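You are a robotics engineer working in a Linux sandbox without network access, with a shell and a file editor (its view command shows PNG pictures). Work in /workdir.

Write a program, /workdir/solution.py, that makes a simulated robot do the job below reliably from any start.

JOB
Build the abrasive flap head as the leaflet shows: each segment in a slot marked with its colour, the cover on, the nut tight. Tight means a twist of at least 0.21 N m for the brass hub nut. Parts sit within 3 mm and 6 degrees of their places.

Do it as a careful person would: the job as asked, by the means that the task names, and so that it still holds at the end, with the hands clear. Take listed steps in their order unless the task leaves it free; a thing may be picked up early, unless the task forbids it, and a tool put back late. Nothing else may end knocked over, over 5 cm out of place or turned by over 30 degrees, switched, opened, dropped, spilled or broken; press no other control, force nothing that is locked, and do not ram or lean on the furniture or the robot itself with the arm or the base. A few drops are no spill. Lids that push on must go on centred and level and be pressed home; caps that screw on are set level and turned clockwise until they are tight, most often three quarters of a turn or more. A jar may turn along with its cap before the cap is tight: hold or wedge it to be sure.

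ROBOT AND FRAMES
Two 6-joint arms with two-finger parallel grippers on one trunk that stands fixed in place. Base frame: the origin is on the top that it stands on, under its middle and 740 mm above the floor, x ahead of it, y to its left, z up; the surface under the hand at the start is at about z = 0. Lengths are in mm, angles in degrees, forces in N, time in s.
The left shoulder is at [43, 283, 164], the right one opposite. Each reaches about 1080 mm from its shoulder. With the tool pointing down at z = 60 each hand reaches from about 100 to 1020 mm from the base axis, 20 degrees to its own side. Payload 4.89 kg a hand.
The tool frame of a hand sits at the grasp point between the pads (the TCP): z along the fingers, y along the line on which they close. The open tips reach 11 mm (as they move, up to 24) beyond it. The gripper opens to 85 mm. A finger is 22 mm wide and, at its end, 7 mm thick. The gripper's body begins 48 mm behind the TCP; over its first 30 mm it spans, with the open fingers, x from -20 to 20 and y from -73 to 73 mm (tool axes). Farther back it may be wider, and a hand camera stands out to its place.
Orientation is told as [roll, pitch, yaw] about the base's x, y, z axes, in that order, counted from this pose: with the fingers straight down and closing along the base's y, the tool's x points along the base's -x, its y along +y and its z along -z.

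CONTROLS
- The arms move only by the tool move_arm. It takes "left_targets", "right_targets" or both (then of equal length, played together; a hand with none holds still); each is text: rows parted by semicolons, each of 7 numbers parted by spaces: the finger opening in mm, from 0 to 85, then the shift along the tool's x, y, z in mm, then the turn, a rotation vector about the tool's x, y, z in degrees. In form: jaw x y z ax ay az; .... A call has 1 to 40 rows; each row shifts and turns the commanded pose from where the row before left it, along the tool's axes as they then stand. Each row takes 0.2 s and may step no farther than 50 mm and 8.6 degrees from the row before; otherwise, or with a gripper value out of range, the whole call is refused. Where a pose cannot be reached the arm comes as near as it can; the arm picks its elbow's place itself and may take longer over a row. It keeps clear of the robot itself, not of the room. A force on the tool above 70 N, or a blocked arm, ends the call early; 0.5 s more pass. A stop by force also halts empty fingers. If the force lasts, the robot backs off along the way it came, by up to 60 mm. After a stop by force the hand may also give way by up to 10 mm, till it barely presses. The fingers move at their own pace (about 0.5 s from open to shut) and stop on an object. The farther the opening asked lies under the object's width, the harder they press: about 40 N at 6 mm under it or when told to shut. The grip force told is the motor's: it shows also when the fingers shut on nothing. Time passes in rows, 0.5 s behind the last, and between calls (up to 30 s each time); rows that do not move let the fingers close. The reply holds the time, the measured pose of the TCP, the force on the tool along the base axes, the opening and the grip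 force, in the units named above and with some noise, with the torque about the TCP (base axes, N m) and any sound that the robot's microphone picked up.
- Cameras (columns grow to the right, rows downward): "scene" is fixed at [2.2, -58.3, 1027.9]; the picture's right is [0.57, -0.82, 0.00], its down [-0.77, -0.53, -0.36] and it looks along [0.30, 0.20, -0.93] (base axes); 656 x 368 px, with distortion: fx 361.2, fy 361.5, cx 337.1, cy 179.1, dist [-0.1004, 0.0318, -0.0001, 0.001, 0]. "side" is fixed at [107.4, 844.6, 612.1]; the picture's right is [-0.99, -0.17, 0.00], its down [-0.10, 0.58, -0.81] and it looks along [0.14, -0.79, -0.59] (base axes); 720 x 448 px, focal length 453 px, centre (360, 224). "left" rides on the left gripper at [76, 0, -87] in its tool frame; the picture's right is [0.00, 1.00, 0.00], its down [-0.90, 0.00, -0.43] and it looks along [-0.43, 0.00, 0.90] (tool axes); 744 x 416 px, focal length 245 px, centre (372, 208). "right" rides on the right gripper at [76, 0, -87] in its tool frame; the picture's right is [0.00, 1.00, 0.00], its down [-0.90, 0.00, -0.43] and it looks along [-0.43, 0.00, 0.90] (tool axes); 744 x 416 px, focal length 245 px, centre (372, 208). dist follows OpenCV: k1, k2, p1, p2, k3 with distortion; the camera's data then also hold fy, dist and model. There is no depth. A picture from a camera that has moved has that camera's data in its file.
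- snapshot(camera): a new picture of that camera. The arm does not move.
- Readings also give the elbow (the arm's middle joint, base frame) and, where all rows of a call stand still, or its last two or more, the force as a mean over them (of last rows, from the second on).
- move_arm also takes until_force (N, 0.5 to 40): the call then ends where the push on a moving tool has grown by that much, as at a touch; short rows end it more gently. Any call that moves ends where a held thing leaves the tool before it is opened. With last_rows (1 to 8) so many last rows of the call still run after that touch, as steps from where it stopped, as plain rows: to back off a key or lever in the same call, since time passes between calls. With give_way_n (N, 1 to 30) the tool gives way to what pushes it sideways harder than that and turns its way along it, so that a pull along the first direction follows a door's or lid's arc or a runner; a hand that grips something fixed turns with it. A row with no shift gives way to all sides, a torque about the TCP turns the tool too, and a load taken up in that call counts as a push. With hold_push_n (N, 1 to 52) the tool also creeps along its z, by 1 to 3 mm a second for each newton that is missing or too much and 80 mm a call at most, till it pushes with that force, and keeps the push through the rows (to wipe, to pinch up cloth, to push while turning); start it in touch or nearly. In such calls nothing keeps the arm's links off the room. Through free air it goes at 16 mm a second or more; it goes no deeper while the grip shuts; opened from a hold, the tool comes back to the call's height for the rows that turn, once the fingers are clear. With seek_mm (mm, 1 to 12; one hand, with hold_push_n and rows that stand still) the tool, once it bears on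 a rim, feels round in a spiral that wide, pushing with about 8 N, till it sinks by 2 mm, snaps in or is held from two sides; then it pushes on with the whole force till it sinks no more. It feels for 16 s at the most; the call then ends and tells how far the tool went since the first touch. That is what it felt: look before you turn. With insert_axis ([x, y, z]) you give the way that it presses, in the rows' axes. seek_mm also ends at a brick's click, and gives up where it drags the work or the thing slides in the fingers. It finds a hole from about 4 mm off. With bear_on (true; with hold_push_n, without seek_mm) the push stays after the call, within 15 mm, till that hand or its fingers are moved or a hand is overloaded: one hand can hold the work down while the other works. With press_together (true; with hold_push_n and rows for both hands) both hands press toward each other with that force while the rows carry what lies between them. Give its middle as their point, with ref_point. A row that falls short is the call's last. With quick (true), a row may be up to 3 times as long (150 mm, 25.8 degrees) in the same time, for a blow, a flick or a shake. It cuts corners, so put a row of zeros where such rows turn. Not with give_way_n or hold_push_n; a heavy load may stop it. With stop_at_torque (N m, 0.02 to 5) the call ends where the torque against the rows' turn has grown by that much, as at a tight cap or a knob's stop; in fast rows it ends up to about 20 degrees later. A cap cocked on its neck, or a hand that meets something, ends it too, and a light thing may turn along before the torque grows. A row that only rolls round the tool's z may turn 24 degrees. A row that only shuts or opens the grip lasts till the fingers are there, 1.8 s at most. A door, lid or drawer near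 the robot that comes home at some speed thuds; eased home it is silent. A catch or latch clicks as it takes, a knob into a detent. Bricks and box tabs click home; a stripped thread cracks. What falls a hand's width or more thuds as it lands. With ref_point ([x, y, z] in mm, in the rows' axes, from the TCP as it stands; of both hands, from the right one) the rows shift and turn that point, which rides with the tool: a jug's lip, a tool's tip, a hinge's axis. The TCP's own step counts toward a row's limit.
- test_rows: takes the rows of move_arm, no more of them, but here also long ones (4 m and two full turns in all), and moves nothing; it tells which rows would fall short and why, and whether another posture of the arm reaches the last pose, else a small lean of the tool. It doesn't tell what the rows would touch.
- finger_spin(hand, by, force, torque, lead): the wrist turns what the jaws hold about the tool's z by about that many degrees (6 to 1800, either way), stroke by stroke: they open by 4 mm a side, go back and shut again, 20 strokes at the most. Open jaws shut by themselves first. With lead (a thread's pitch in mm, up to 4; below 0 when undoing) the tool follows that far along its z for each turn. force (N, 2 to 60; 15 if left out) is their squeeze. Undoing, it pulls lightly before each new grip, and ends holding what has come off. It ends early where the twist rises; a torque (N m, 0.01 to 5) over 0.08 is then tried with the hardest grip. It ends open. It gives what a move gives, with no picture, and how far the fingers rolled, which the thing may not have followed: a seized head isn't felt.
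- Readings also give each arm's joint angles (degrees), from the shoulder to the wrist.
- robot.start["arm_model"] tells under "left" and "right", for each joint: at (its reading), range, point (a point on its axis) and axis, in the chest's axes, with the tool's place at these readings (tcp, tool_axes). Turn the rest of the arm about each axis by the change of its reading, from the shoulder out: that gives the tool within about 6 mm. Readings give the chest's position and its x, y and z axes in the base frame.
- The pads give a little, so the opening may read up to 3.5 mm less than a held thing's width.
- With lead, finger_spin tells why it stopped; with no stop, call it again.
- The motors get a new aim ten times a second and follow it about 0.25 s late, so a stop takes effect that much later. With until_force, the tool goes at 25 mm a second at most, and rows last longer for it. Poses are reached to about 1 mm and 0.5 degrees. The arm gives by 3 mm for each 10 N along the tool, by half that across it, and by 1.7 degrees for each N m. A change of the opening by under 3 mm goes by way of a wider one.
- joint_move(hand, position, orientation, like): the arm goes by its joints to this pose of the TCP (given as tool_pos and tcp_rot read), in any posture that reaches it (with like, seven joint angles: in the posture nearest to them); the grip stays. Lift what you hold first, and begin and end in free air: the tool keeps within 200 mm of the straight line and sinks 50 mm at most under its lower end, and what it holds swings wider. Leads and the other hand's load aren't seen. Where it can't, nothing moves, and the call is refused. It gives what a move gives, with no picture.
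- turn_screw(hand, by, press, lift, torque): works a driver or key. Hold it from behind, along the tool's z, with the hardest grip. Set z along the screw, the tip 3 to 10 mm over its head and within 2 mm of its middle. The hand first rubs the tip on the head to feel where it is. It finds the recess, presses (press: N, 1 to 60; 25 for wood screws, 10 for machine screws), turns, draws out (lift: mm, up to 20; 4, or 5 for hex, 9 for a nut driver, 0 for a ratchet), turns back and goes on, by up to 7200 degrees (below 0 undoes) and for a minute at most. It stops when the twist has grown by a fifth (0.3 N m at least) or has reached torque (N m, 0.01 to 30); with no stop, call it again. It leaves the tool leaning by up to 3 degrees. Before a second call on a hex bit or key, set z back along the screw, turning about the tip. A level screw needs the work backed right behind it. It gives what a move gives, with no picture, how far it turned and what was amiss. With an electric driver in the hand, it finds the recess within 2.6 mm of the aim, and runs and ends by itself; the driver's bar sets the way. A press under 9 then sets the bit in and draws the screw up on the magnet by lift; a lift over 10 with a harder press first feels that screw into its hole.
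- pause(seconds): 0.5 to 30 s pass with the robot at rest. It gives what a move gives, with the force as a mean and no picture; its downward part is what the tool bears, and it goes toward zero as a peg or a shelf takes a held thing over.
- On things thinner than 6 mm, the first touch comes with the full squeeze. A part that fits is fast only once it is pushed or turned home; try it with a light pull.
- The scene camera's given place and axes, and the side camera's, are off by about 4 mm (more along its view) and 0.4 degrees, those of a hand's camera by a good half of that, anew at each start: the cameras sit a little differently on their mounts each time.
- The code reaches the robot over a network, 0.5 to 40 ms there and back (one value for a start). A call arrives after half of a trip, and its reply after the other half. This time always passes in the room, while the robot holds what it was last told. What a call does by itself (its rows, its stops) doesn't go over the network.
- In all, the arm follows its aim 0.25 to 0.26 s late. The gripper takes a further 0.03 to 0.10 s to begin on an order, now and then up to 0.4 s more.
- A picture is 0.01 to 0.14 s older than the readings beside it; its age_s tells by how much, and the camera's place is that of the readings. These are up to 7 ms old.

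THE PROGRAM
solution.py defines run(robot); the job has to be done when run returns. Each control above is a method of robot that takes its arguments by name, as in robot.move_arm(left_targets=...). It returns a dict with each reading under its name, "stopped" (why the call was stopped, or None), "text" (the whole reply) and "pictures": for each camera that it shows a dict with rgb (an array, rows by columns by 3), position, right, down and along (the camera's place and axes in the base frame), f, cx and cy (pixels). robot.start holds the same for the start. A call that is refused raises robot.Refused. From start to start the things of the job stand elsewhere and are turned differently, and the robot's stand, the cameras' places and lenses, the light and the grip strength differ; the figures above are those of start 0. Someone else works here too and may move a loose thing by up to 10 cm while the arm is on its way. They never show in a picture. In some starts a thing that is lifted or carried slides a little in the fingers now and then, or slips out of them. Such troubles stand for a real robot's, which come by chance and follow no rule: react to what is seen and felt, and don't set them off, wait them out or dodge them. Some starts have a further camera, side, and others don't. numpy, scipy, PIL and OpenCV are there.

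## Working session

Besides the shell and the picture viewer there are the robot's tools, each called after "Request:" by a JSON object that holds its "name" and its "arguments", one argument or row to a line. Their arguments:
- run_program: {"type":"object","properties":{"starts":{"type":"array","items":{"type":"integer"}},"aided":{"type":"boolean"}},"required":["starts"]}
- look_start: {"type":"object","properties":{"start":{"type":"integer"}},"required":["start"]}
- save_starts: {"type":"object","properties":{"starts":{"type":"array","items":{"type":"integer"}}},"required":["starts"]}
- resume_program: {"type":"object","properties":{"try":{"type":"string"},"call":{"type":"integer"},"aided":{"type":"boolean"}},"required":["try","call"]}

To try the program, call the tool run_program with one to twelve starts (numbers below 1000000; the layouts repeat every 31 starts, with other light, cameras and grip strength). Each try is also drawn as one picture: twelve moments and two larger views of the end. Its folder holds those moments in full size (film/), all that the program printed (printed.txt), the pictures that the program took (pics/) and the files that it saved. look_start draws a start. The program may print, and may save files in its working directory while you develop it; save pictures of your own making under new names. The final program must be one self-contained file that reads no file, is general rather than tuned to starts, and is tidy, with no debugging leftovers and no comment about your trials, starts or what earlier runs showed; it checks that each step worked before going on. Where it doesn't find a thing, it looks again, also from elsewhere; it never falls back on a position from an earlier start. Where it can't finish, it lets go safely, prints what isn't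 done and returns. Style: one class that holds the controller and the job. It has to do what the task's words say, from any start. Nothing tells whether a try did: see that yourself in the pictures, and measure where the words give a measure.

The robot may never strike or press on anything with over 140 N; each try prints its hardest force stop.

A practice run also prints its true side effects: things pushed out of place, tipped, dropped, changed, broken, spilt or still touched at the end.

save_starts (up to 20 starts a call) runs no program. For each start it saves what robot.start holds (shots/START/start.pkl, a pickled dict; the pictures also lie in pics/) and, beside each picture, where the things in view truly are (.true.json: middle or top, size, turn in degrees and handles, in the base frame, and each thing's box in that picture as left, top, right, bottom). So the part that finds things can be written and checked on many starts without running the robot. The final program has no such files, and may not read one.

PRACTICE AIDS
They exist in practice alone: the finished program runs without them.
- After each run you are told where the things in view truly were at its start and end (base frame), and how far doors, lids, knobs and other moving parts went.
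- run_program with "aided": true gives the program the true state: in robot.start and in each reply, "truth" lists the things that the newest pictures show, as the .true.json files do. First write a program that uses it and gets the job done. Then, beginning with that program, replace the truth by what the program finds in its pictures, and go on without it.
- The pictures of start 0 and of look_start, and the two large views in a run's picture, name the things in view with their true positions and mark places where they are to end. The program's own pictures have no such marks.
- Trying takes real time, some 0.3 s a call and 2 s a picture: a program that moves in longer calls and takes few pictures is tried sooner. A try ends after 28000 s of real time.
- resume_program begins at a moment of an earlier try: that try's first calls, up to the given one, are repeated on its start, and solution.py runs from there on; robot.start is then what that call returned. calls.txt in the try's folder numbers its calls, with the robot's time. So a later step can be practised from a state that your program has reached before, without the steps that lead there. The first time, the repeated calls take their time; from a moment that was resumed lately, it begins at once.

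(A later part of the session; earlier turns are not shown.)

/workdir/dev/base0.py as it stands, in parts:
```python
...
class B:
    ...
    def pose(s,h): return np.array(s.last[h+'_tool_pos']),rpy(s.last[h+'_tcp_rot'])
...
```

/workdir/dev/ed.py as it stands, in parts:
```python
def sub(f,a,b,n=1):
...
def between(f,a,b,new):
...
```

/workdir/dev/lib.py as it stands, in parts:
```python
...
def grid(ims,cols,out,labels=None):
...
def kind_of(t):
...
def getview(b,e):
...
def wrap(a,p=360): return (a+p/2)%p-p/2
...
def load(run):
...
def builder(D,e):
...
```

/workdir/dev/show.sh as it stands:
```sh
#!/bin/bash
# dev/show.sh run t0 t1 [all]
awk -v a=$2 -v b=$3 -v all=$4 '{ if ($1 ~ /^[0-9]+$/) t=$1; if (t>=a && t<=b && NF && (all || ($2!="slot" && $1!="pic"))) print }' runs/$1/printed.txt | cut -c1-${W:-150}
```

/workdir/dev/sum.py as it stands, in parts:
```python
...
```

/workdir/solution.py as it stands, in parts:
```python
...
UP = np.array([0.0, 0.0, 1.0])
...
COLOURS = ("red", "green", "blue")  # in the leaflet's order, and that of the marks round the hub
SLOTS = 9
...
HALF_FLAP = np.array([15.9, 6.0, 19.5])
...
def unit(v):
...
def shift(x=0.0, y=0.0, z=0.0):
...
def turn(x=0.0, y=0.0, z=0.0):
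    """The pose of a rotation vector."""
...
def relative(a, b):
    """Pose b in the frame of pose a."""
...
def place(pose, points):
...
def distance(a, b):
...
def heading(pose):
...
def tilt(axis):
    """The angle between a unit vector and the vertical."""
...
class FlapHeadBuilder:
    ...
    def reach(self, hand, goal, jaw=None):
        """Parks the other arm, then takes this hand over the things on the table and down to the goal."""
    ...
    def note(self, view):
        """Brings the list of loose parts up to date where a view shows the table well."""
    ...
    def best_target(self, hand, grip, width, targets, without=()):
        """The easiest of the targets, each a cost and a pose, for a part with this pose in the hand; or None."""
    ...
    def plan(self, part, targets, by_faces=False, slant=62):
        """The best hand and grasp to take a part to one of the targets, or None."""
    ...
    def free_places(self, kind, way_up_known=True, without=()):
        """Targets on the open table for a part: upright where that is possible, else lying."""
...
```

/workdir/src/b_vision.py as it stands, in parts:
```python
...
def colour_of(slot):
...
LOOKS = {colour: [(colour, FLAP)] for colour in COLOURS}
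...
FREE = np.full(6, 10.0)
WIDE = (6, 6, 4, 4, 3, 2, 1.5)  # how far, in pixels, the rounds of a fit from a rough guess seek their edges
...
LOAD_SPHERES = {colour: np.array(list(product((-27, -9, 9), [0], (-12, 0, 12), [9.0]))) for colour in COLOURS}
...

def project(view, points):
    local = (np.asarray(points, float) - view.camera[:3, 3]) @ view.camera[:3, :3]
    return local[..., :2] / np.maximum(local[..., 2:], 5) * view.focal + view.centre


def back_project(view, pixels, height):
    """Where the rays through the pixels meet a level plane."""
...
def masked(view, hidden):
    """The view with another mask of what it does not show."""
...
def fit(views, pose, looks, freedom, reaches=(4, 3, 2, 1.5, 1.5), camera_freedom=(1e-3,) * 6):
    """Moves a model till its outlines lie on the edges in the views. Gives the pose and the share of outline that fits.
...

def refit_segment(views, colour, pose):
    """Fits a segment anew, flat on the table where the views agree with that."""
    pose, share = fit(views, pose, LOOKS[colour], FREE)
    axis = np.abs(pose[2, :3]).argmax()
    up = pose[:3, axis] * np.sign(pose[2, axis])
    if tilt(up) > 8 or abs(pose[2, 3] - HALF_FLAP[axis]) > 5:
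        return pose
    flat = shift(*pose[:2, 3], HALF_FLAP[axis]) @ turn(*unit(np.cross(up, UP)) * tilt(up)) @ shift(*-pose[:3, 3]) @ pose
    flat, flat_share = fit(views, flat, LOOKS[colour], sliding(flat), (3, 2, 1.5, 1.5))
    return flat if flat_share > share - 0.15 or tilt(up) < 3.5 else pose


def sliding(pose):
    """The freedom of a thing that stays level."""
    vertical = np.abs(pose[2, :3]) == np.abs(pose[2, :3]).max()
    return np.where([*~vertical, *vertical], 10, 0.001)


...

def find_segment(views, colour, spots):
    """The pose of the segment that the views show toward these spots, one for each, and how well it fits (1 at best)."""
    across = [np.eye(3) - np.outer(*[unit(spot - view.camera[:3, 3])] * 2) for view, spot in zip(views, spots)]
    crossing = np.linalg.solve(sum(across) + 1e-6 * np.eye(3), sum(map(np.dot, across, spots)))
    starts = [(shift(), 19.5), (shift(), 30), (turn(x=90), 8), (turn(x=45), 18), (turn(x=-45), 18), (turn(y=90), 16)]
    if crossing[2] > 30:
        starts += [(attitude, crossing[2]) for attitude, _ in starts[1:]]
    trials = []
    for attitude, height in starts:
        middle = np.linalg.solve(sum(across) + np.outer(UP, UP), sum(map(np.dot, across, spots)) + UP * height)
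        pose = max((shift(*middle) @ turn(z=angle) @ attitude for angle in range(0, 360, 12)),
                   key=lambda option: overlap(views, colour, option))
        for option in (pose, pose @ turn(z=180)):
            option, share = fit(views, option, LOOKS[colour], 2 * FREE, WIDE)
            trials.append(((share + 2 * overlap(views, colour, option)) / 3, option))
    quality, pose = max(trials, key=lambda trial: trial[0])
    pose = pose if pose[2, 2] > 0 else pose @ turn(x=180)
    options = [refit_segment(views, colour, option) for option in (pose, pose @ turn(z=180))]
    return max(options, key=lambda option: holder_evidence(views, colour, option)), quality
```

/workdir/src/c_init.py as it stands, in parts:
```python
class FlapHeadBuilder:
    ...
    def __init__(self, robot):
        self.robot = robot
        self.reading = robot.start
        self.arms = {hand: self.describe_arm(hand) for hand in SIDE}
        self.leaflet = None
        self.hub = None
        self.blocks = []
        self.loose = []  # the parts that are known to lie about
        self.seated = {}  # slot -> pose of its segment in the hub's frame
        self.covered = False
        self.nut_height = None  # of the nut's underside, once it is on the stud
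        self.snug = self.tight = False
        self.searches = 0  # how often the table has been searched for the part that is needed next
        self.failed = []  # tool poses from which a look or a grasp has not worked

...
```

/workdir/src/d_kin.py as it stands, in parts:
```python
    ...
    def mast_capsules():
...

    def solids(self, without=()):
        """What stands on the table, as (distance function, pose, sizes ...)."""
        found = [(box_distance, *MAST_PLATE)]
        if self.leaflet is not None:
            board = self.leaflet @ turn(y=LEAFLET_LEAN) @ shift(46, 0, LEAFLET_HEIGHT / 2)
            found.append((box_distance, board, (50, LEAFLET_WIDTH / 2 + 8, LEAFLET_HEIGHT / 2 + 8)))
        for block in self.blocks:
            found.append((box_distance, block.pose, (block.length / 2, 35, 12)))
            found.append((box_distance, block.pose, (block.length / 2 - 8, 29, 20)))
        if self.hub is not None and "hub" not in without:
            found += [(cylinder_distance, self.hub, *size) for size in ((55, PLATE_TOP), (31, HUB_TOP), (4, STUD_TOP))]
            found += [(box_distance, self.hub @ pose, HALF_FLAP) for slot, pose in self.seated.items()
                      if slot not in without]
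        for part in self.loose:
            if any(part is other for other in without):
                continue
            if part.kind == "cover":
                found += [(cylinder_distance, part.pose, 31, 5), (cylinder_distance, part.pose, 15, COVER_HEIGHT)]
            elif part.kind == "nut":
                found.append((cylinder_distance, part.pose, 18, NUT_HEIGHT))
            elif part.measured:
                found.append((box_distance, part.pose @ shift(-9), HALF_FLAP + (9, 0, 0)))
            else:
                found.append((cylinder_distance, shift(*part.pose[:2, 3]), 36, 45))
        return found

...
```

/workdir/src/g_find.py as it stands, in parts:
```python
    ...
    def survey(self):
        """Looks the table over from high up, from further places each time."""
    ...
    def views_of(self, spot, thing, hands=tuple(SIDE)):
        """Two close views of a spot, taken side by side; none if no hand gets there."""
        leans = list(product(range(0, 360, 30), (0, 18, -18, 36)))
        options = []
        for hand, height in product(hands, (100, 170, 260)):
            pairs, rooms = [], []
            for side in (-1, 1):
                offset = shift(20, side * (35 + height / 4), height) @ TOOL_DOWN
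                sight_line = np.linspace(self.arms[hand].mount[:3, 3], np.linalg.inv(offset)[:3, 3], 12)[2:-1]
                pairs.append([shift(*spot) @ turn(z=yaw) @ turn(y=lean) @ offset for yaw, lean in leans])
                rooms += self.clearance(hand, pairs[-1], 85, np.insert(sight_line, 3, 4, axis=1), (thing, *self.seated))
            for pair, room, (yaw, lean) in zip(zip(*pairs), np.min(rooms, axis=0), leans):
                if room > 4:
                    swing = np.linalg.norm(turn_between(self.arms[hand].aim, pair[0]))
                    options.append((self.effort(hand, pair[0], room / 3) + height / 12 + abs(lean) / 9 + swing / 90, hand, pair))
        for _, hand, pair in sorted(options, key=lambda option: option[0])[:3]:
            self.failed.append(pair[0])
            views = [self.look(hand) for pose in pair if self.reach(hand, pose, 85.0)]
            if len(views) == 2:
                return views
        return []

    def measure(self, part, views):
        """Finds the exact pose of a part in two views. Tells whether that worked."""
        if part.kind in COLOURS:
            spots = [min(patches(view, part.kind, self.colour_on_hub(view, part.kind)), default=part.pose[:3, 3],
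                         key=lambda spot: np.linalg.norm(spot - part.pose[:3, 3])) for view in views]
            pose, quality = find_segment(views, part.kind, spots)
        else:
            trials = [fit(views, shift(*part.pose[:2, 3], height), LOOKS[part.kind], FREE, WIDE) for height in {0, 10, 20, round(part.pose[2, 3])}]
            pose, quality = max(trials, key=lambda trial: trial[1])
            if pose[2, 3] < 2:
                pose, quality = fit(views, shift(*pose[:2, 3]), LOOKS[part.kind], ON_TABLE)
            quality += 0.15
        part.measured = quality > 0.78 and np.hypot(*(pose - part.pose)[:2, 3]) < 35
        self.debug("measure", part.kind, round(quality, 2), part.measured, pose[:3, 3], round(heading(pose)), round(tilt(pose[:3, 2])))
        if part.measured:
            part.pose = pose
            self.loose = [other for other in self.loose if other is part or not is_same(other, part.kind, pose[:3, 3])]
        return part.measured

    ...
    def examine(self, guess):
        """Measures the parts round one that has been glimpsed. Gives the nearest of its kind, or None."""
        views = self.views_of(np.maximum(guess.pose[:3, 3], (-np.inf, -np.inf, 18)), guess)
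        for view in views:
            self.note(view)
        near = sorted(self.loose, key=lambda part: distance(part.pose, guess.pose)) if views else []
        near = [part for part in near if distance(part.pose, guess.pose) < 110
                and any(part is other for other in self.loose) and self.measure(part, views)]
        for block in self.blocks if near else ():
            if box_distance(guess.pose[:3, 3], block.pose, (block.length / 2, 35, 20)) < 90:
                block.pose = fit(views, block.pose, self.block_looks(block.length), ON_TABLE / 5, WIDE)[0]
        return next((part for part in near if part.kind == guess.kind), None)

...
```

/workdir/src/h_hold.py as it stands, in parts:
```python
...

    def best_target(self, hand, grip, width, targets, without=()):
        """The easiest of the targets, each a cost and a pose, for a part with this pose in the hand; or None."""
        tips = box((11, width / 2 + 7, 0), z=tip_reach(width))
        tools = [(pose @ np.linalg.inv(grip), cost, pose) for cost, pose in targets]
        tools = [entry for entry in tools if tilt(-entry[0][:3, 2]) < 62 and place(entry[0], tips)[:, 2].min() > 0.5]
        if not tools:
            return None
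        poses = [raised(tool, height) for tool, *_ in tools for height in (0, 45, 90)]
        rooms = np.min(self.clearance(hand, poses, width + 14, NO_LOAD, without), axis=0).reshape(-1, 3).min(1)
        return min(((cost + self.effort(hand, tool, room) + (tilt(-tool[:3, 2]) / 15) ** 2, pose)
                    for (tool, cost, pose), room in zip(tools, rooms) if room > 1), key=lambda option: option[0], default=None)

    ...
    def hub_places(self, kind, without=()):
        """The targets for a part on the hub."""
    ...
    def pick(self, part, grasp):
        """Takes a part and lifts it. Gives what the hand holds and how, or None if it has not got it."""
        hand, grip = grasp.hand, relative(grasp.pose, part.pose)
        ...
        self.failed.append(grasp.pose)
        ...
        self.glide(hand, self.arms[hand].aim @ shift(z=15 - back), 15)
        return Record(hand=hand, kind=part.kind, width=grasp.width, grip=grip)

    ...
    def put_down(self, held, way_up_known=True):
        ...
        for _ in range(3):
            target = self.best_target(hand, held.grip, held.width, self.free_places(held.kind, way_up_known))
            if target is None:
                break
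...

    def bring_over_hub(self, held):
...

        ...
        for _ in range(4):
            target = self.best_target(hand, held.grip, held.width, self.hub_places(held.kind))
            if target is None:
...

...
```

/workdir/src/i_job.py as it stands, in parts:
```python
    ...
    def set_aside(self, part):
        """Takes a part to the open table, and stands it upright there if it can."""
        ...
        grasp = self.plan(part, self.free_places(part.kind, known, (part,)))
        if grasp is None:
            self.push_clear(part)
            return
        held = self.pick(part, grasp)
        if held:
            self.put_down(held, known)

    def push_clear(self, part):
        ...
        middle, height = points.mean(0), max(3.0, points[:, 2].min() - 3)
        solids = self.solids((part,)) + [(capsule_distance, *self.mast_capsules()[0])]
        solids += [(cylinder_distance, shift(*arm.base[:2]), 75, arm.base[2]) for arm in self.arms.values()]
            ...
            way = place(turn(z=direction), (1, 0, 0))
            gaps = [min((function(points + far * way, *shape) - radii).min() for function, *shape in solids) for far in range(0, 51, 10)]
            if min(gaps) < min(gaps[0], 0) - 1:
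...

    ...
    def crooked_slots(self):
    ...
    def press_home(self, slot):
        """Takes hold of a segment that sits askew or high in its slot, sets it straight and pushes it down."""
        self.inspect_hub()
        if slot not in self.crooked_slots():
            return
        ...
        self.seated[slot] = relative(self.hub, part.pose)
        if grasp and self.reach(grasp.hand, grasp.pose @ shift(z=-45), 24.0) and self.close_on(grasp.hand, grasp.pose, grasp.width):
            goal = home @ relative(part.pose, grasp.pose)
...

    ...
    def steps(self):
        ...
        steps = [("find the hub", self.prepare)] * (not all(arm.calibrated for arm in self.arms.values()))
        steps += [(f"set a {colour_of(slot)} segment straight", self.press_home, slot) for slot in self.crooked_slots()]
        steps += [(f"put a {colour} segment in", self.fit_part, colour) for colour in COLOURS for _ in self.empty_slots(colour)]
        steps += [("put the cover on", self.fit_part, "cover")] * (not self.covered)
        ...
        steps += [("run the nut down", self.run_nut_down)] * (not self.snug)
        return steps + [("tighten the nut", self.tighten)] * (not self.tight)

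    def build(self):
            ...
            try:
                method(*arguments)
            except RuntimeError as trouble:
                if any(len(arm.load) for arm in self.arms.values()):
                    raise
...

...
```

Request:
{"name": "run_program", "arguments": {
  "starts": [5,10,25],
  "aided": true
}}

```text
start 5: the program ran to its end; ended at 744 s after 436 calls; force stops 0; side effects: none; picture: runs/024_start5/film.png
truly, at the start (base frame, mm): slotted hub middle [257.0, 48.0, 40.0], turned -99.0 degrees; coarse abrasive segment middle [251.0, 153.0, 20.0], turned -18.0 degrees; medium abrasive segment middle [130.0, -120.0, 20.0], turned 11.0 degrees; fine abrasive segment middle [432.0, 213.0, 20.0], turned -115.0 degrees; coarse abrasive segment middle [298.0, -85.0, 20.0], turned -50.0 degrees; medium abrasive segment middle [167.0, 33.0, 20.0], turned 84.0 degrees; fine abrasive segment middle [402.0, -46.0, 20.0], turned 139.0 degrees; coarse abrasive segment middle [316.0, 404.0, 20.0], turned 154.0 degrees; medium abrasive segment middle [166.0, -281.0, 20.0], turned -32.0 degrees; fine abrasive segment middle [328.0, -299.0, 20.0], turned -155.0 degrees; hub cover middle [402.0, -209.0, 8.0], turned 168.0 degrees; brass hub nut middle [342.0, 262.0, 9.0], turned -131.0 degrees; flap head leaflet middle [569.0, -119.0, 133.0], turned -93.0 degrees
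truly, at the end (base frame, mm): slotted hub middle [258.0, 47.0, 40.0], turned -100.0 degrees; coarse abrasive segment middle [286.0, 80.0, 30.0], turned 51.0 degrees; medium abrasive segment middle [376.0, 24.0, 6.0], turned 154.0 degrees; fine abrasive segment middle [432.0, 213.0, 20.0], turned -115.0 degrees; coarse abrasive segment middle [215.0, 55.0, 30.0], turned 170.0 degrees; medium abrasive segment middle [258.0, 91.0, 30.0], turned 90.0 degrees; fine abrasive segment middle [402.0, -46.0, 20.0], turned 139.0 degrees; coarse abrasive segment middle [273.0, 6.0, 30.0], turned -70.0 degrees; medium abrasive segment middle [220.0, 25.0, 30.0], turned -150.0 degrees; fine abrasive segment middle [328.0, -299.0, 20.0], turned -155.0 degrees; hub cover middle [402.0, -209.0, 8.0], turned 168.0 degrees; brass hub nut middle [342.0, 262.0, 9.0], turned -131.0 degrees

start 10: the program ran to its end; ended at 249 s after 152 calls; force stops 0; side effects: none; picture: runs/024_start10/film.png
truly, at the start (base frame, mm): slotted hub middle [240.0, -42.0, 40.0], turned 90.0 degrees; coarse abrasive segment middle [354.0, 26.0, 20.0], turned -141.0 degrees; medium abrasive segment middle [147.0, -130.0, 20.0], turned -159.0 degrees; fine abrasive segment middle [154.0, 252.0, 20.0], turned 115.0 degrees; coarse abrasive segment middle [132.0, -75.0, 20.0], turned 53.0 degrees; medium abrasive segment middle [156.0, 127.0, 20.0], turned 76.0 degrees; fine abrasive segment middle [320.0, -218.0, 20.0], turned 132.0 degrees; coarse abrasive segment middle [323.0, 198.0, 20.0], turned -12.0 degrees; medium abrasive segment middle [317.0, -354.0, 20.0], turned 94.0 degrees; fine abrasive segment middle [260.0, -184.0, 20.0], turned -14.0 degrees; hub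 cover middle [390.0, -387.0, 8.0], turned 3.0 degrees; brass hub nut middle [404.0, -225.0, 9.0], turned 134.0 degrees; flap head leaflet middle [587.0, -200.0, 133.0], turned -89.0 degrees; ribbed block middle [254.0, 142.0, 10.0], turned -96.0 degrees
truly, at the end (base frame, mm): slotted hub middle [240.0, -42.0, 40.0], turned 90.0 degrees; coarse abrasive segment middle [284.0, -43.0, 30.0], turned -1.0 degrees; medium abrasive segment middle [147.0, -130.0, 20.0], turned -159.0 degrees; fine abrasive segment middle [154.0, 252.0, 20.0], turned 115.0 degrees; coarse abrasive segment middle [218.0, -80.0, 30.0], turned -120.0 degrees; medium abrasive segment middle [138.0, 159.0, 6.0], turned 12.0 degrees; fine abrasive segment middle [320.0, -218.0, 20.0], turned 132.0 degrees; coarse abrasive segment middle [124.0, 100.0, 6.0], turned 46.0 degrees; medium abrasive segment middle [317.0, -354.0, 20.0], turned 94.0 degrees; fine abrasive segment middle [260.0, -184.0, 20.0], turned -14.0 degrees; hub cover middle [390.0, -387.0, 8.0], turned 3.0 degrees; brass hub nut middle [404.0, -225.0, 9.0], turned 134.0 degrees

start 25: the program ran to its end; ended at 378 s after 294 calls; force stops 0; side effects: none; picture: runs/024_start25/film.png
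truly, at the start (base frame, mm): slotted hub middle [234.0, -36.0, 40.0], turned 65.0 degrees; coarse abrasive segment middle [103.0, 85.0, 20.0], turned 112.0 degrees; medium abrasive segment middle [276.0, -183.0, 20.0], turned 42.0 degrees; fine abrasive segment middle [296.0, 260.0, 20.0], turned 176.0 degrees; coarse abrasive segment middle [368.0, -46.0, 20.0], turned 152.0 degrees; medium abrasive segment middle [332.0, 126.0, 20.0], turned 65.0 degrees; fine abrasive segment middle [330.0, -374.0, 20.0], turned -41.0 degrees; coarse abrasive segment middle [95.0, -88.0, 20.0], turned -130.0 degrees; medium abrasive segment middle [181.0, -203.0, 20.0], turned -40.0 degrees; fine abrasive segment middle [364.0, -163.0, 20.0], turned 80.0 degrees; hub cover middle [315.0, -261.0, 8.0], turned -153.0 degrees; brass hub nut middle [372.0, 59.0, 9.0], turned -158.0 degrees; flap head leaflet middle [537.0, -202.0, 133.0], turned -91.0 degrees
truly, at the end (base frame, mm): slotted hub middle [234.0, -36.0, 40.0], turned 64.0 degrees; coarse abrasive segment middle [231.0, 9.0, 30.0], turned 94.0 degrees; medium abrasive segment middle [276.0, -183.0, 20.0], turned 42.0 degrees; fine abrasive segment middle [296.0, 260.0, 20.0], turned 176.0 degrees; coarse abrasive segment middle [274.0, -55.0, 30.0], turned -25.0 degrees; medium abrasive segment middle [173.0, -98.0, 9.0], turned 5.0 degrees; fine abrasive segment middle [330.0, -374.0, 20.0], turned -41.0 degrees; coarse abrasive segment middle [197.0, -60.0, 30.0], turned -151.0 degrees; medium abrasive segment middle [181.0, -203.0, 20.0], turned -40.0 degrees; fine abrasive segment middle [364.0, -163.0, 20.0], turned 80.0 degrees; hub cover middle [315.0, -261.0, 8.0], turned -153.0 degrees; brass hub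 nut middle [372.0, 59.0, 9.0], turned -158.0 degrees
```

```bash
cd /workdir; python3 dev/sum.py 024; for d in runs/024_*; do echo $d; grep -E "DROP|stray " $d/printed.txt | cut -c1-110; done
```

```text
024_start5 207:red#1 put 274:red#2 + + !!359.5 None {'heard': 'thud'}; 378:green#1 putL 459:green#2 put 522:green#3 633:green#1 695:green#2 738:green#1 738:green#2 738:green#3 738:green#4 738:green#5 738:green#6 738:green#7 738:green#8 738:green#9 738:green#10 738:green#11 738:green#12 738:green#13 Not done: put a green segment in, put a blue segment in, put a blue segment in, put a blue
024_start10 !!179.0 None {'heard': 'thud'}; 199:red#1 Stopped: there is no room to set a part down Not done: put a red segment in, put a green segment in, put a green segment in, put a gree
024_start25 196:red#1 !!259.5 None {'heard': 'thud'}; 278:red!#1 286:red!#2 293:red!#3 300:red!#4 308:red!#5 315:red!#6 322:red!#7 330:red!#8 337:red!#9 345:red!#10 352:red!#11 360:red!#12 367:red!#13 Not:red!#nut
runs/024_start10
180 DROP red []
runs/024_start25
178 DROP red []
261 DROP green [([-57.0, 65.0, 9.0], 93)]
runs/024_start5
108 stray green
189 DROP red [([-103.0, -88.0, 6.0], 90)]
332 stray green
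361 DROP green [([91.0, 35.0, 6.0], 90)]
378 stray green
616 DROP green [([55.0, -99.0, 6.0], 90)]
633 stray green
```

```bash
cd /workdir && W=140 dev/show.sh 024_start5 630 738 | grep -v " hub " | head -30; echo; W=140 dev/show.sh 024_start10 178 260| grep -v " hub "; echo; W=140 dev/show.sh 024_start25 260 286 all | grep -v pic| grep -v " hub "
```

```text
633 measure green 0.83 True [361.06, 31.09, 11.15] 154 91
633 stray green
633 STEP put a green segment in 1
637 measure green 0.92 True [360.66, 30.9, 8.62] 151 77
637 measure blue 0.93 True [395.11, -40.0, 19.5] 140 0
641 chamfer 180 -10 0.83 -0.26
650 chamfer 0 -10 0.57 -0.26
659 chamfer 180 -20 0.56 -0.26
668 chamfer 0 0 0.76 0.01
677 chamfer 180 0 0.78 -0.49
677 pick right green 50.00 68.00 14.29 [366.59, 27.2, 29.59] slant 6.43 [0.0, -1.0, -0.0]
687 pre 0.70 [-0.44, -0.0, 1.42]
693 closed 36.50 32.40 [0.8, 0.2, 2.6] [-0.38, 0.04, 0.23]
695 STEP put a green segment in 2
705 measure green 0.94 True [429.22, 349.52, 19.5] 0 0
705 pick left green 12.40 30.40 7.83 [429.22, 349.52, 35.88] slant 0.00 [-1.0, -0.0, 0.0]
710 pre 0.92 [0.14, 0.27, -0.0]
715 closed 12.10 33.00 [0.1, -0.3, -0.4] [0.16, 0.51, -0.22]
722 grip 0.02 0.47
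732 lower [0.0, 0.0, 0.0] -0.10 [-1.4, 0.1, 1.3] [0.12, 0.25]
738 STEP put a green segment in 0
738 STEP put a green segment in 1
738 STEP put a green segment in 2
738 STEP put a green segment in 3
738 STEP put a green segment in 4
738 STEP put a green segment in 5
738 STEP put a green segment in 6
738 STEP put a green segment in 7
738 STEP put a green segment in 8
738 STEP put a green segment in 9

180 DROP red []
Looking again: dropped
199 STEP put a red segment in 1
208 measure red 0.94 True [130.81, 107.28, 6.0] 46 90
208 measure green 0.96 True [147.61, 161.0, 6.0] 12 90
212 chamfer 0 -25 0.99 -1.98
216 chamfer 0 -10 0.99 -3.73
216 pick left red 50.00 58.00 14.87 [124.41, 100.67, 22.6] slant 0.00 [0.0, 1.0, 0.0]
231 pre 0.98 [-0.35, -0.0, -0.24]
235 closed 50.00 28.40 [-0.7, 0.3, 0.8] [-0.27, -0.35, 1.3]
Stopped: there is no room to set a part down
Not done: put a red segment in, put a green segment in, put a green segment in, put a green segment in, put a blue segment in, put a blue se

261 DROP green [([-57.0, 65.0, 9.0], 93)]
Looking again: dropped
278 slot 0 0.96 0.89 [0.96, -0.17, -0.06] 0.25
278 slot 1 0.16 0.03 [2.29, -4.76, 3.45] 0.10
278 slot 2 0.16 0.03 [3.71, 3.24, 4.67] -0.73
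278 slot 3 0.87 0.85 [-0.23, -2.65, 0.37] -4.76
278 slot 4 0.03 0.03 [-0.95, 2.13, 3.46] -3.17
278 slot 5 0.01 0.02 [2.1, 0.11, 3.82] 0.63
278 slot 6 0.98 0.87 [0.09, 0.26, -0.03] 0.46
278 slot 7 0.00 0.02 [-0.06, 0.34, -0.6] -0.01
278 slot 8 0.03 0.05 [-1.74, 0.06, -5.01] -1.05
278 measure green 0.76 False [181.97, -97.15, 11.81] 5 87
278 STEP set a red segment straight 1
282 slot 0 0.96 0.89 [0.97, -0.19, -0.19] 0.08
282 slot 1 0.17 0.04 [2.98, -4.91, 4.68] -0.23
282 slot 2 0.16 0.04 [3.32, 2.63, 1.72] -1.77
282 slot 3 0.87 0.86 [-0.23, -2.62, -0.16] -4.85
282 slot 4 0.03 0.03 [0.15, 3.34, 3.59] -1.62
282 slot 5 0.01 0.02 [1.86, 0.09, 3.37] 0.56
282 slot 6 0.98 0.86 [0.13, 0.27, -0.25] 0.16
282 slot 7 0.00 0.02 [-0.01, -0.23, 0.13] 0.11
282 slot 8 0.03 0.05 [-1.86, -0.44, -5.04] -0.81
282 measure green 0.74 False [181.85, -97.07, 11.72] 5 86
286 slot 0 0.96 0.88 [0.92, -0.14, 0.13] 0.13
286 slot 1 0.15 0.04 [2.41, -5.16, 2.95] 0.20
286 slot 2 0.18 0.04 [3.4, 2.74, 3.25] -0.28
286 slot 3 0.84 0.85 [-0.36, -2.83, 0.66] -4.61
286 slot 4 0.02 0.03 [-1.42, 3.03, 3.9] -0.87
286 slot 5 0.03 0.02 [1.74, 0.17, 2.95] 0.91
286 slot 6 0.97 0.86 [-0.06, 0.32, 0.01] 0.56
286 slot 7 0.00 0.02 [0.08, 0.38, -0.11] -0.02
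286 slot 8 0.04 0.03 [-1.72, -6.27, -6.01] 4.61
286 measure green 0.75 False [181.91, -96.99, 12.22] 5 87
286 STEP set a red segment straight 2
```

```bash
cd /workdir && cat > dev/t_x.py <<'E'
exec(open('dev/lib.py').read())
from solution import *
ims=[]
for run in ('024_start5','024_start10','024_start25'):
    D=load(run);e=D['log'][-1];b=builder(D,e);v=getview(b,e);ims.append(v.rgb)
    print(run,b.hub[:2,3],[(p.kind,p.pose[:3,3].round().tolist(),bool(p.measured)) for p in b.loose],[(k.pose[:2,3],k.length) for k in b.blocks],list(b.seated))
    if 'start10' in run:
        p=[p for p in b.loose if p.kind=='red'][0];g=b.plan(p,b.free_places('red',True,(p,)));print(g.pose,p.pose,b.best_target(g.hand,relative(g.pose,p.pose),50,b.free_places('red',True,(p,))))
D=load('024_start5');ims.append([e for e in D['log'] if e['tag'][0]=='examine' and e['reading']['t']>634][0]['pic']['rgb'])
grid(ims,2,'v_x.png')
E
python3 dev/t_x.py
```

```text
024_start5 [257.87  46.92] [('nut', [340.0, 261.0, 0.0], False), ('blue', [319.0, -303.0, 0.0], False), ('cover', [403.0, -207.0, 0.0], False), ('green', [361.0, 31.0, 9.0], True), ('blue', [395.0, -40.0, 20.0], True), ('green', [374.0, 54.0, 0.0], False), ('blue', [428.0, 200.0, 0.0], False)] [(array([214.25, 270.12]), np.float64(218.3033905029297)), (array([ 229.66, -219.55]), np.float64(172.0))] [0, 3, 6, 4, 1]
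024_start10 [239.99 -42.15] [('green', [316.0, -344.0, 0.0], False), ('blue', [312.0, -209.0, 0.0], False), ('cover', [391.0, -387.0, 0.0], False), ('nut', [403.0, -225.0, 0.0], False), ('blue', [148.0, 267.0, 0.0], False), ('green', [137.0, -134.0, 0.0], False), ('blue', [273.0, -189.0, 0.0], False), ('red', [131.0, 107.0, 6.0], True), ('green', [148.0, 161.0, 6.0], True)] [(array([253.56, 141.49]), np.float64(215.7113800048828)), (array([ 228.97, -319.65]), np.float64(173.99996948242188))] [6, 0]
[[  0.72  -0.7    0.   124.41]
 [ -0.7   -0.72   0.   100.67]
 [ -0.    -0.    -1.    22.6 ]
 [  0.     0.     0.     1.  ]] [[  0.7    0.    -0.72 130.81]
 [  0.72   0.     0.7  107.28]
 [  0.    -1.     0.     6.  ]
 [  0.     0.     0.     1.  ]] (np.float64(73.46293824499817), array([[  0.87,   0.  ,   0.5 , 400.  ],
       [ -0.5 ,  -0.  ,   0.87,  95.  ],
       [  0.  ,  -1.  ,   0.  ,   6.  ],
       [  0.  ,   0.  ,   0.  ,   1.  ]]))
024_start25 [234.26 -36.35] [('blue', [287.0, 261.0, 0.0], False), ('blue', [340.0, -383.0, 0.0], False), ('blue', [368.0, -150.0, 0.0], False), ('cover', [316.0, -261.0, 0.0], False), ('nut', [370.0, 57.0, 0.0], False), ('green', [182.0, -99.0, 0.0], False), ('green', [285.0, -178.0, 0.0], False), ('green', [191.0, -212.0, 0.0], False)] [(array([180.37, 159.43]), np.float64(216.0)), (array([ 180.34, -319.81]), np.float64(172.0))] [6, 0, 3]
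```

View /workdir/v_x.png

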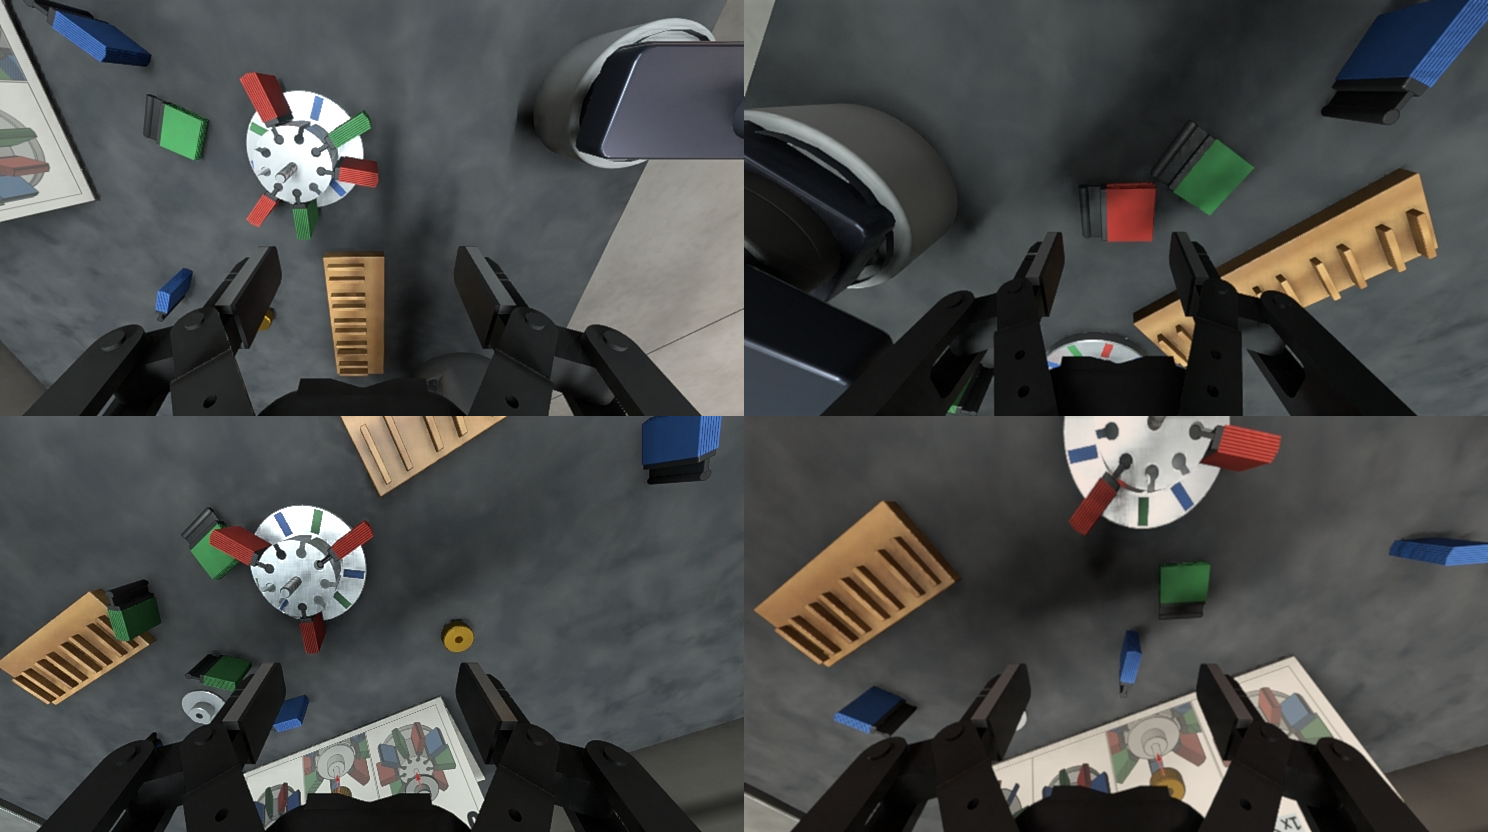

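```bash
cd /workdir && python3 - <<'E'
exec(open('dev/ed.py').read())
between('b_vision.py','def refit_segment','def sliding','''def refit_segment(views, colour, pose, propped):
    """Fits a segment anew: flat on the table, unless something may prop it up and the views speak for that."""
    pose, share = fit(views, pose, LOOKS[colour], FREE)
    axis = np.abs(pose[2, :3]).argmax()
    up = pose[:3, axis] * np.sign(pose[2, axis])
    if propped and (tilt(up) > 8 or abs(pose[2, 3] - HALF_FLAP[axis]) > 5):
        return pose
    flat = shift(*pose[:2, 3], HALF_FLAP[axis]) @ turn(*unit(np.cross(up, UP)) * tilt(up)) @ shift(*-pose[:3, 3]) @ pose
    flat, flat_share = fit(views, flat, LOOKS[colour], sliding(flat), (3, 2, 1.5, 1.5) if propped else WIDE)
    return flat if flat_share > share - (0.15 if propped else 0.35) or propped and tilt(up) < 3.5 else pose


''')
sub('b_vision.py','def find_segment(views, colour, spots):\n    """The pose of the segment that the views show toward these spots, one for each, and how well it fits (1 at best)."""',
 'def find_segment(views, colour, spots, solids):\n    """The pose of the segment that the views show toward these spots, one for each, and how well it fits (1 at best)."""')
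sub('b_vision.py','''    options = [refit_segment(views, colour, option) for option in (pose, pose @ turn(z=180))]
''','''    options = [refit_segment(views, colour, option, gap(colour, option, solids) < 8) for option in (pose, pose @ turn(z=180))]
''')
sub('b_vision.py','def project(','''def gap(kind, pose, solids):
    """How far a part in this pose is from the nearest of the solids."""
    spheres = LOAD_SPHERES[kind]
    return min((function(place(pose, spheres[:, :3]), *shape) - spheres[:, 3]).min() for function, *shape in solids)


def project(''')
sub('g_find.py','''            pose, quality = find_segment(views, part.kind, spots)
''','''            others = [np.maximum.reduce([view.masks[colour] for colour in COLOURS if colour != part.kind]) for view in views]
            others = [cv2.dilate(cv2.erode(mask, None), None, iterations=3) for mask in others]
            views = [masked(view, view.hidden | mask) for view, mask in zip(views, others)]
            pose, quality = find_segment(views, part.kind, spots, self.solids((part,)) + self.feet())
''')
sub('d_kin.py','    def solids(','''    def feet(self):
        """Where the robot itself stands on the table, in the form of solids."""
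        feet = [(cylinder_distance, shift(*arm.base[:2]), 75, arm.base[2]) for arm in self.arms.values()]
        return feet + [(capsule_distance, *self.mast_capsules()[0])]

    def solids(''')
between('i_job.py','        solids = self.solids((part,)) + [(caps','        options = []','        solids = self.solids((part,)) + self.feet()\n')
sub('i_job.py','[min((function(points + far * way, *shape) - radii).min() for function, *shape in solids) for far','[gap(part.kind, shift(*far * way) @ part.pose, solids) for far')
# sight lines
sub('g_find.py','''        options = []
        for hand, height in product(hands''','''        ignored = [thing, *self.seated] + [part for part in self.loose if np.hypot(*(part.pose[:2, 3] - spot[:2])) < 45]
        options = []
        for hand, height in product(hands''')
sub('g_find.py','(thing, *self.seated))','ignored)')
sub('g_find.py','''self.views_of(np.maximum(guess.pose[:3, 3], (-np.inf, -np.inf, 18)), guess)''','''self.views_of(np.maximum(guess.pose[:3, 3], (-np.inf, -np.inf, 18)), "hub" if distance(guess.pose, self.hub) < 70 else guess)''')
# targets: stricter when planning
sub('h_hold.py','targets, without=()):\n        """The easiest','targets, without=(), spare=2.0):\n        """The easiest')
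sub('h_hold.py','[:, 2].min() > 0.5]','[:, 2].min() > 2 * spare - 3.5]')
sub('h_hold.py','if room > 1), key','if room > spare), key')
sub('h_hold.py','''            target = self.best_target(hand, held.grip, held.width, self.free_places(held.kind, way_up_known))
''','''            targets = self.free_places(held.kind, way_up_known) + [(200, held.origin)]
            target = self.best_target(hand, held.grip, held.width, targets, spare=0)
''')
sub('h_hold.py','self.hub_places(held.kind))','self.hub_places(held.kind), spare=0)')
sub('h_hold.py','width=grasp.width, grip=grip)','width=grasp.width, grip=grip, origin=part.pose)')
# press_home
sub('c_init.py','        self.covered = False\n','        self.straightenings = [0] * SLOTS  # how often each has had to be set straight\n        self.covered = False\n')
sub('i_job.py','''pushes it down."""
''','''pushes it down."""
        self.straightenings[slot] += 1
''')
sub('i_job.py','''        if grasp and self.reach(grasp.hand''','''        if grasp is None:
            guess = min(self.loose, key=lambda other: distance(other.pose, home), default=None)
            other = guess and distance(guess.pose, home) < 100 and self.examine(guess)
            if other:
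                self.set_aside(other)
        elif self.reach(grasp.hand''')
between('i_job.py','        steps += [(f"set a','        steps += [(f"put a','''        crooked = [(f"set a {colour_of(slot)} segment straight", self.press_home, slot) for slot in self.crooked_slots()]
        steps += [step for step in crooked if self.straightenings[step[2]] < 5]
''')
sub('i_job.py','''        return steps + [("tighten the nut", self.tighten)] * (not self.tight)
''','''        steps += [("tighten the nut", self.tighten)] * (not self.tight)
        return steps + [step for step in crooked if step not in steps]
''')
sub('i_job.py','''            try:
                method(*arguments)
''','''            try:
                if goes in (5, 8, 11):
                    self.survey()
                method(*arguments)
''')
E
./build.sh dev/tail.py; cat dev/t_seg.py | head -30;  cat > dev/t_meas.py <<'E'
# re-measure all examine pairs in logs against truth
exec(open('dev/lib.py').read())
from solution import *
for f in [f for a in sys.argv[1:] for f in sorted(glob.glob(f'runs/{a}*/log.pkl'))]:
    D=load(f);L=D['log'];o=[];n=0;i=0
    while i<len(L)-1:
        if not L[i]['tag']==L[i+1]['tag']==('examine','views_of'): i+=1;continue
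        b=builder(D,L[i]);vs=[getview(b,e) for e in L[i:i+2]]
        mid=np.mean([back_project(v,np.array([372.,208+70]),18) for v in vs],axis=0)
        T=[t for t in L[i]['truth'] if kind_of(t) in COLOURS and np.hypot(*(t['centre']-mid)[:2])<70 and (t['tilt']>0 or t['centre'][2] not in(20,30))]
        if T:
          for v in vs: b.note(v)
        for t in T:
            ps=[p for p in b.loose if p.kind==kind_of(t)]
            if not ps: continue
            p=min(ps,key=lambda p:np.linalg.norm(p.pose[:3,3]-t['centre']));ok=b.measure(p,vs)
            o.append('%d:%s t%d z%d %s'%(i,p.kind[0],t['tilt'],t['centre'][2],'%s y%.0f t%.0f'%((place(p.pose,(-9,0,0))-t['centre']).round(1).tolist(),wrap(heading(p.pose)-t['yaw']),min(abs(tilt(p.pose[:3,2])-t['tilt']),abs(180-tilt(p.pose[:3,2])-t['tilt']))) if ok else 'no'))
        i+=2
    print(f[5:-8],' | '.join(o))
E
python3 dev/t_meas.py 024 023 021_start3 021_start7
```

```text
exec(open('dev/lib.py').read())
from solution import *
exec(open('dev/prep.py').read())
ims=[];lb=[];E=[];keep=[]
for k,f in enumerate(logs()):
    D,A,b=prep(f);G={}
    for e in D['log']:
        if e['tag'][0]=='look': G.setdefault(e['tag'][1],[]).append(e)
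    for i,es in G.items():
        if len(es)<2: continue
        V=[getview(b,e) for e in es];c0=es[0]['tag'][2]['centre']
        for t in A:
            kd=kind_of(t);d0=np.hypot(*np.subtract(t['centre'],c0)[:2])
            if kd not in COLOURS or d0>100: continue
            T=seg_pose(t);P=[];W=[]
            for v in V:
                B=[p for p in blobs(v,kd,paint(v,[place(b.hub,cylinder(56,0,10)),place(b.hub,cylinder(32,0,51))])) if np.hypot(*(p.spot-T[:3,3])[:2])<30]
                if B: P.append(max(B,key=lambda p:p.mask.sum()));W.append(v)
            if not P: print('none',f,t['centre'],d0);continue
            t0=time.time();p,q=find_segment(W,kd,[x.spot for x in P]);dt=time.time()-t0
            ev=holder_evidence(W,kd,p),holder_evidence(W,kd,p@turn(z=180))
            err=place(p,[-9,0,0])-place(T,[-9,0,0]);dy=wrap(heading(p)-t['yaw']);dtl=abs(90-tilt(p[:3,2]))-abs(90-t['tilt'])
            bad=np.abs(err).max()>1.2 or abs(dy)>2 or abs(dtl)>2
            fr=fit(W,p,LOOKS[kd],FREE)[0]
            if not bad: E.append((*(err@T[:3,:3]),dy,q,ev[0]-ev[1],dt,*relative(p,fr)[:3,3],*turn_between(p,fr)))
            if d0==0: keep.append((f,i,p))
            if bad or q<.75 or t['tilt'] or ev[0]-ev[1]<8:
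                print(f[5:16],i,kd,'d%3.0f'%d0,len(W),t['tilt'],'err',err,'yaw %.1f tilt %.1f q %.2f ev %.0f %.0f'%(dy,dtl,q,*ev),'BAD'*int(bad))
            if bad or q<.7:
                for v in W:
024_start10 36:g t90 z6 [0.8, 0.1, -0.0] y0 t0
024_start25 
024_start5 
023_start12 
023_start18 
023_start20 
023_start21 
023_start22 
023_start26 
021_start3 
021_start7 
```

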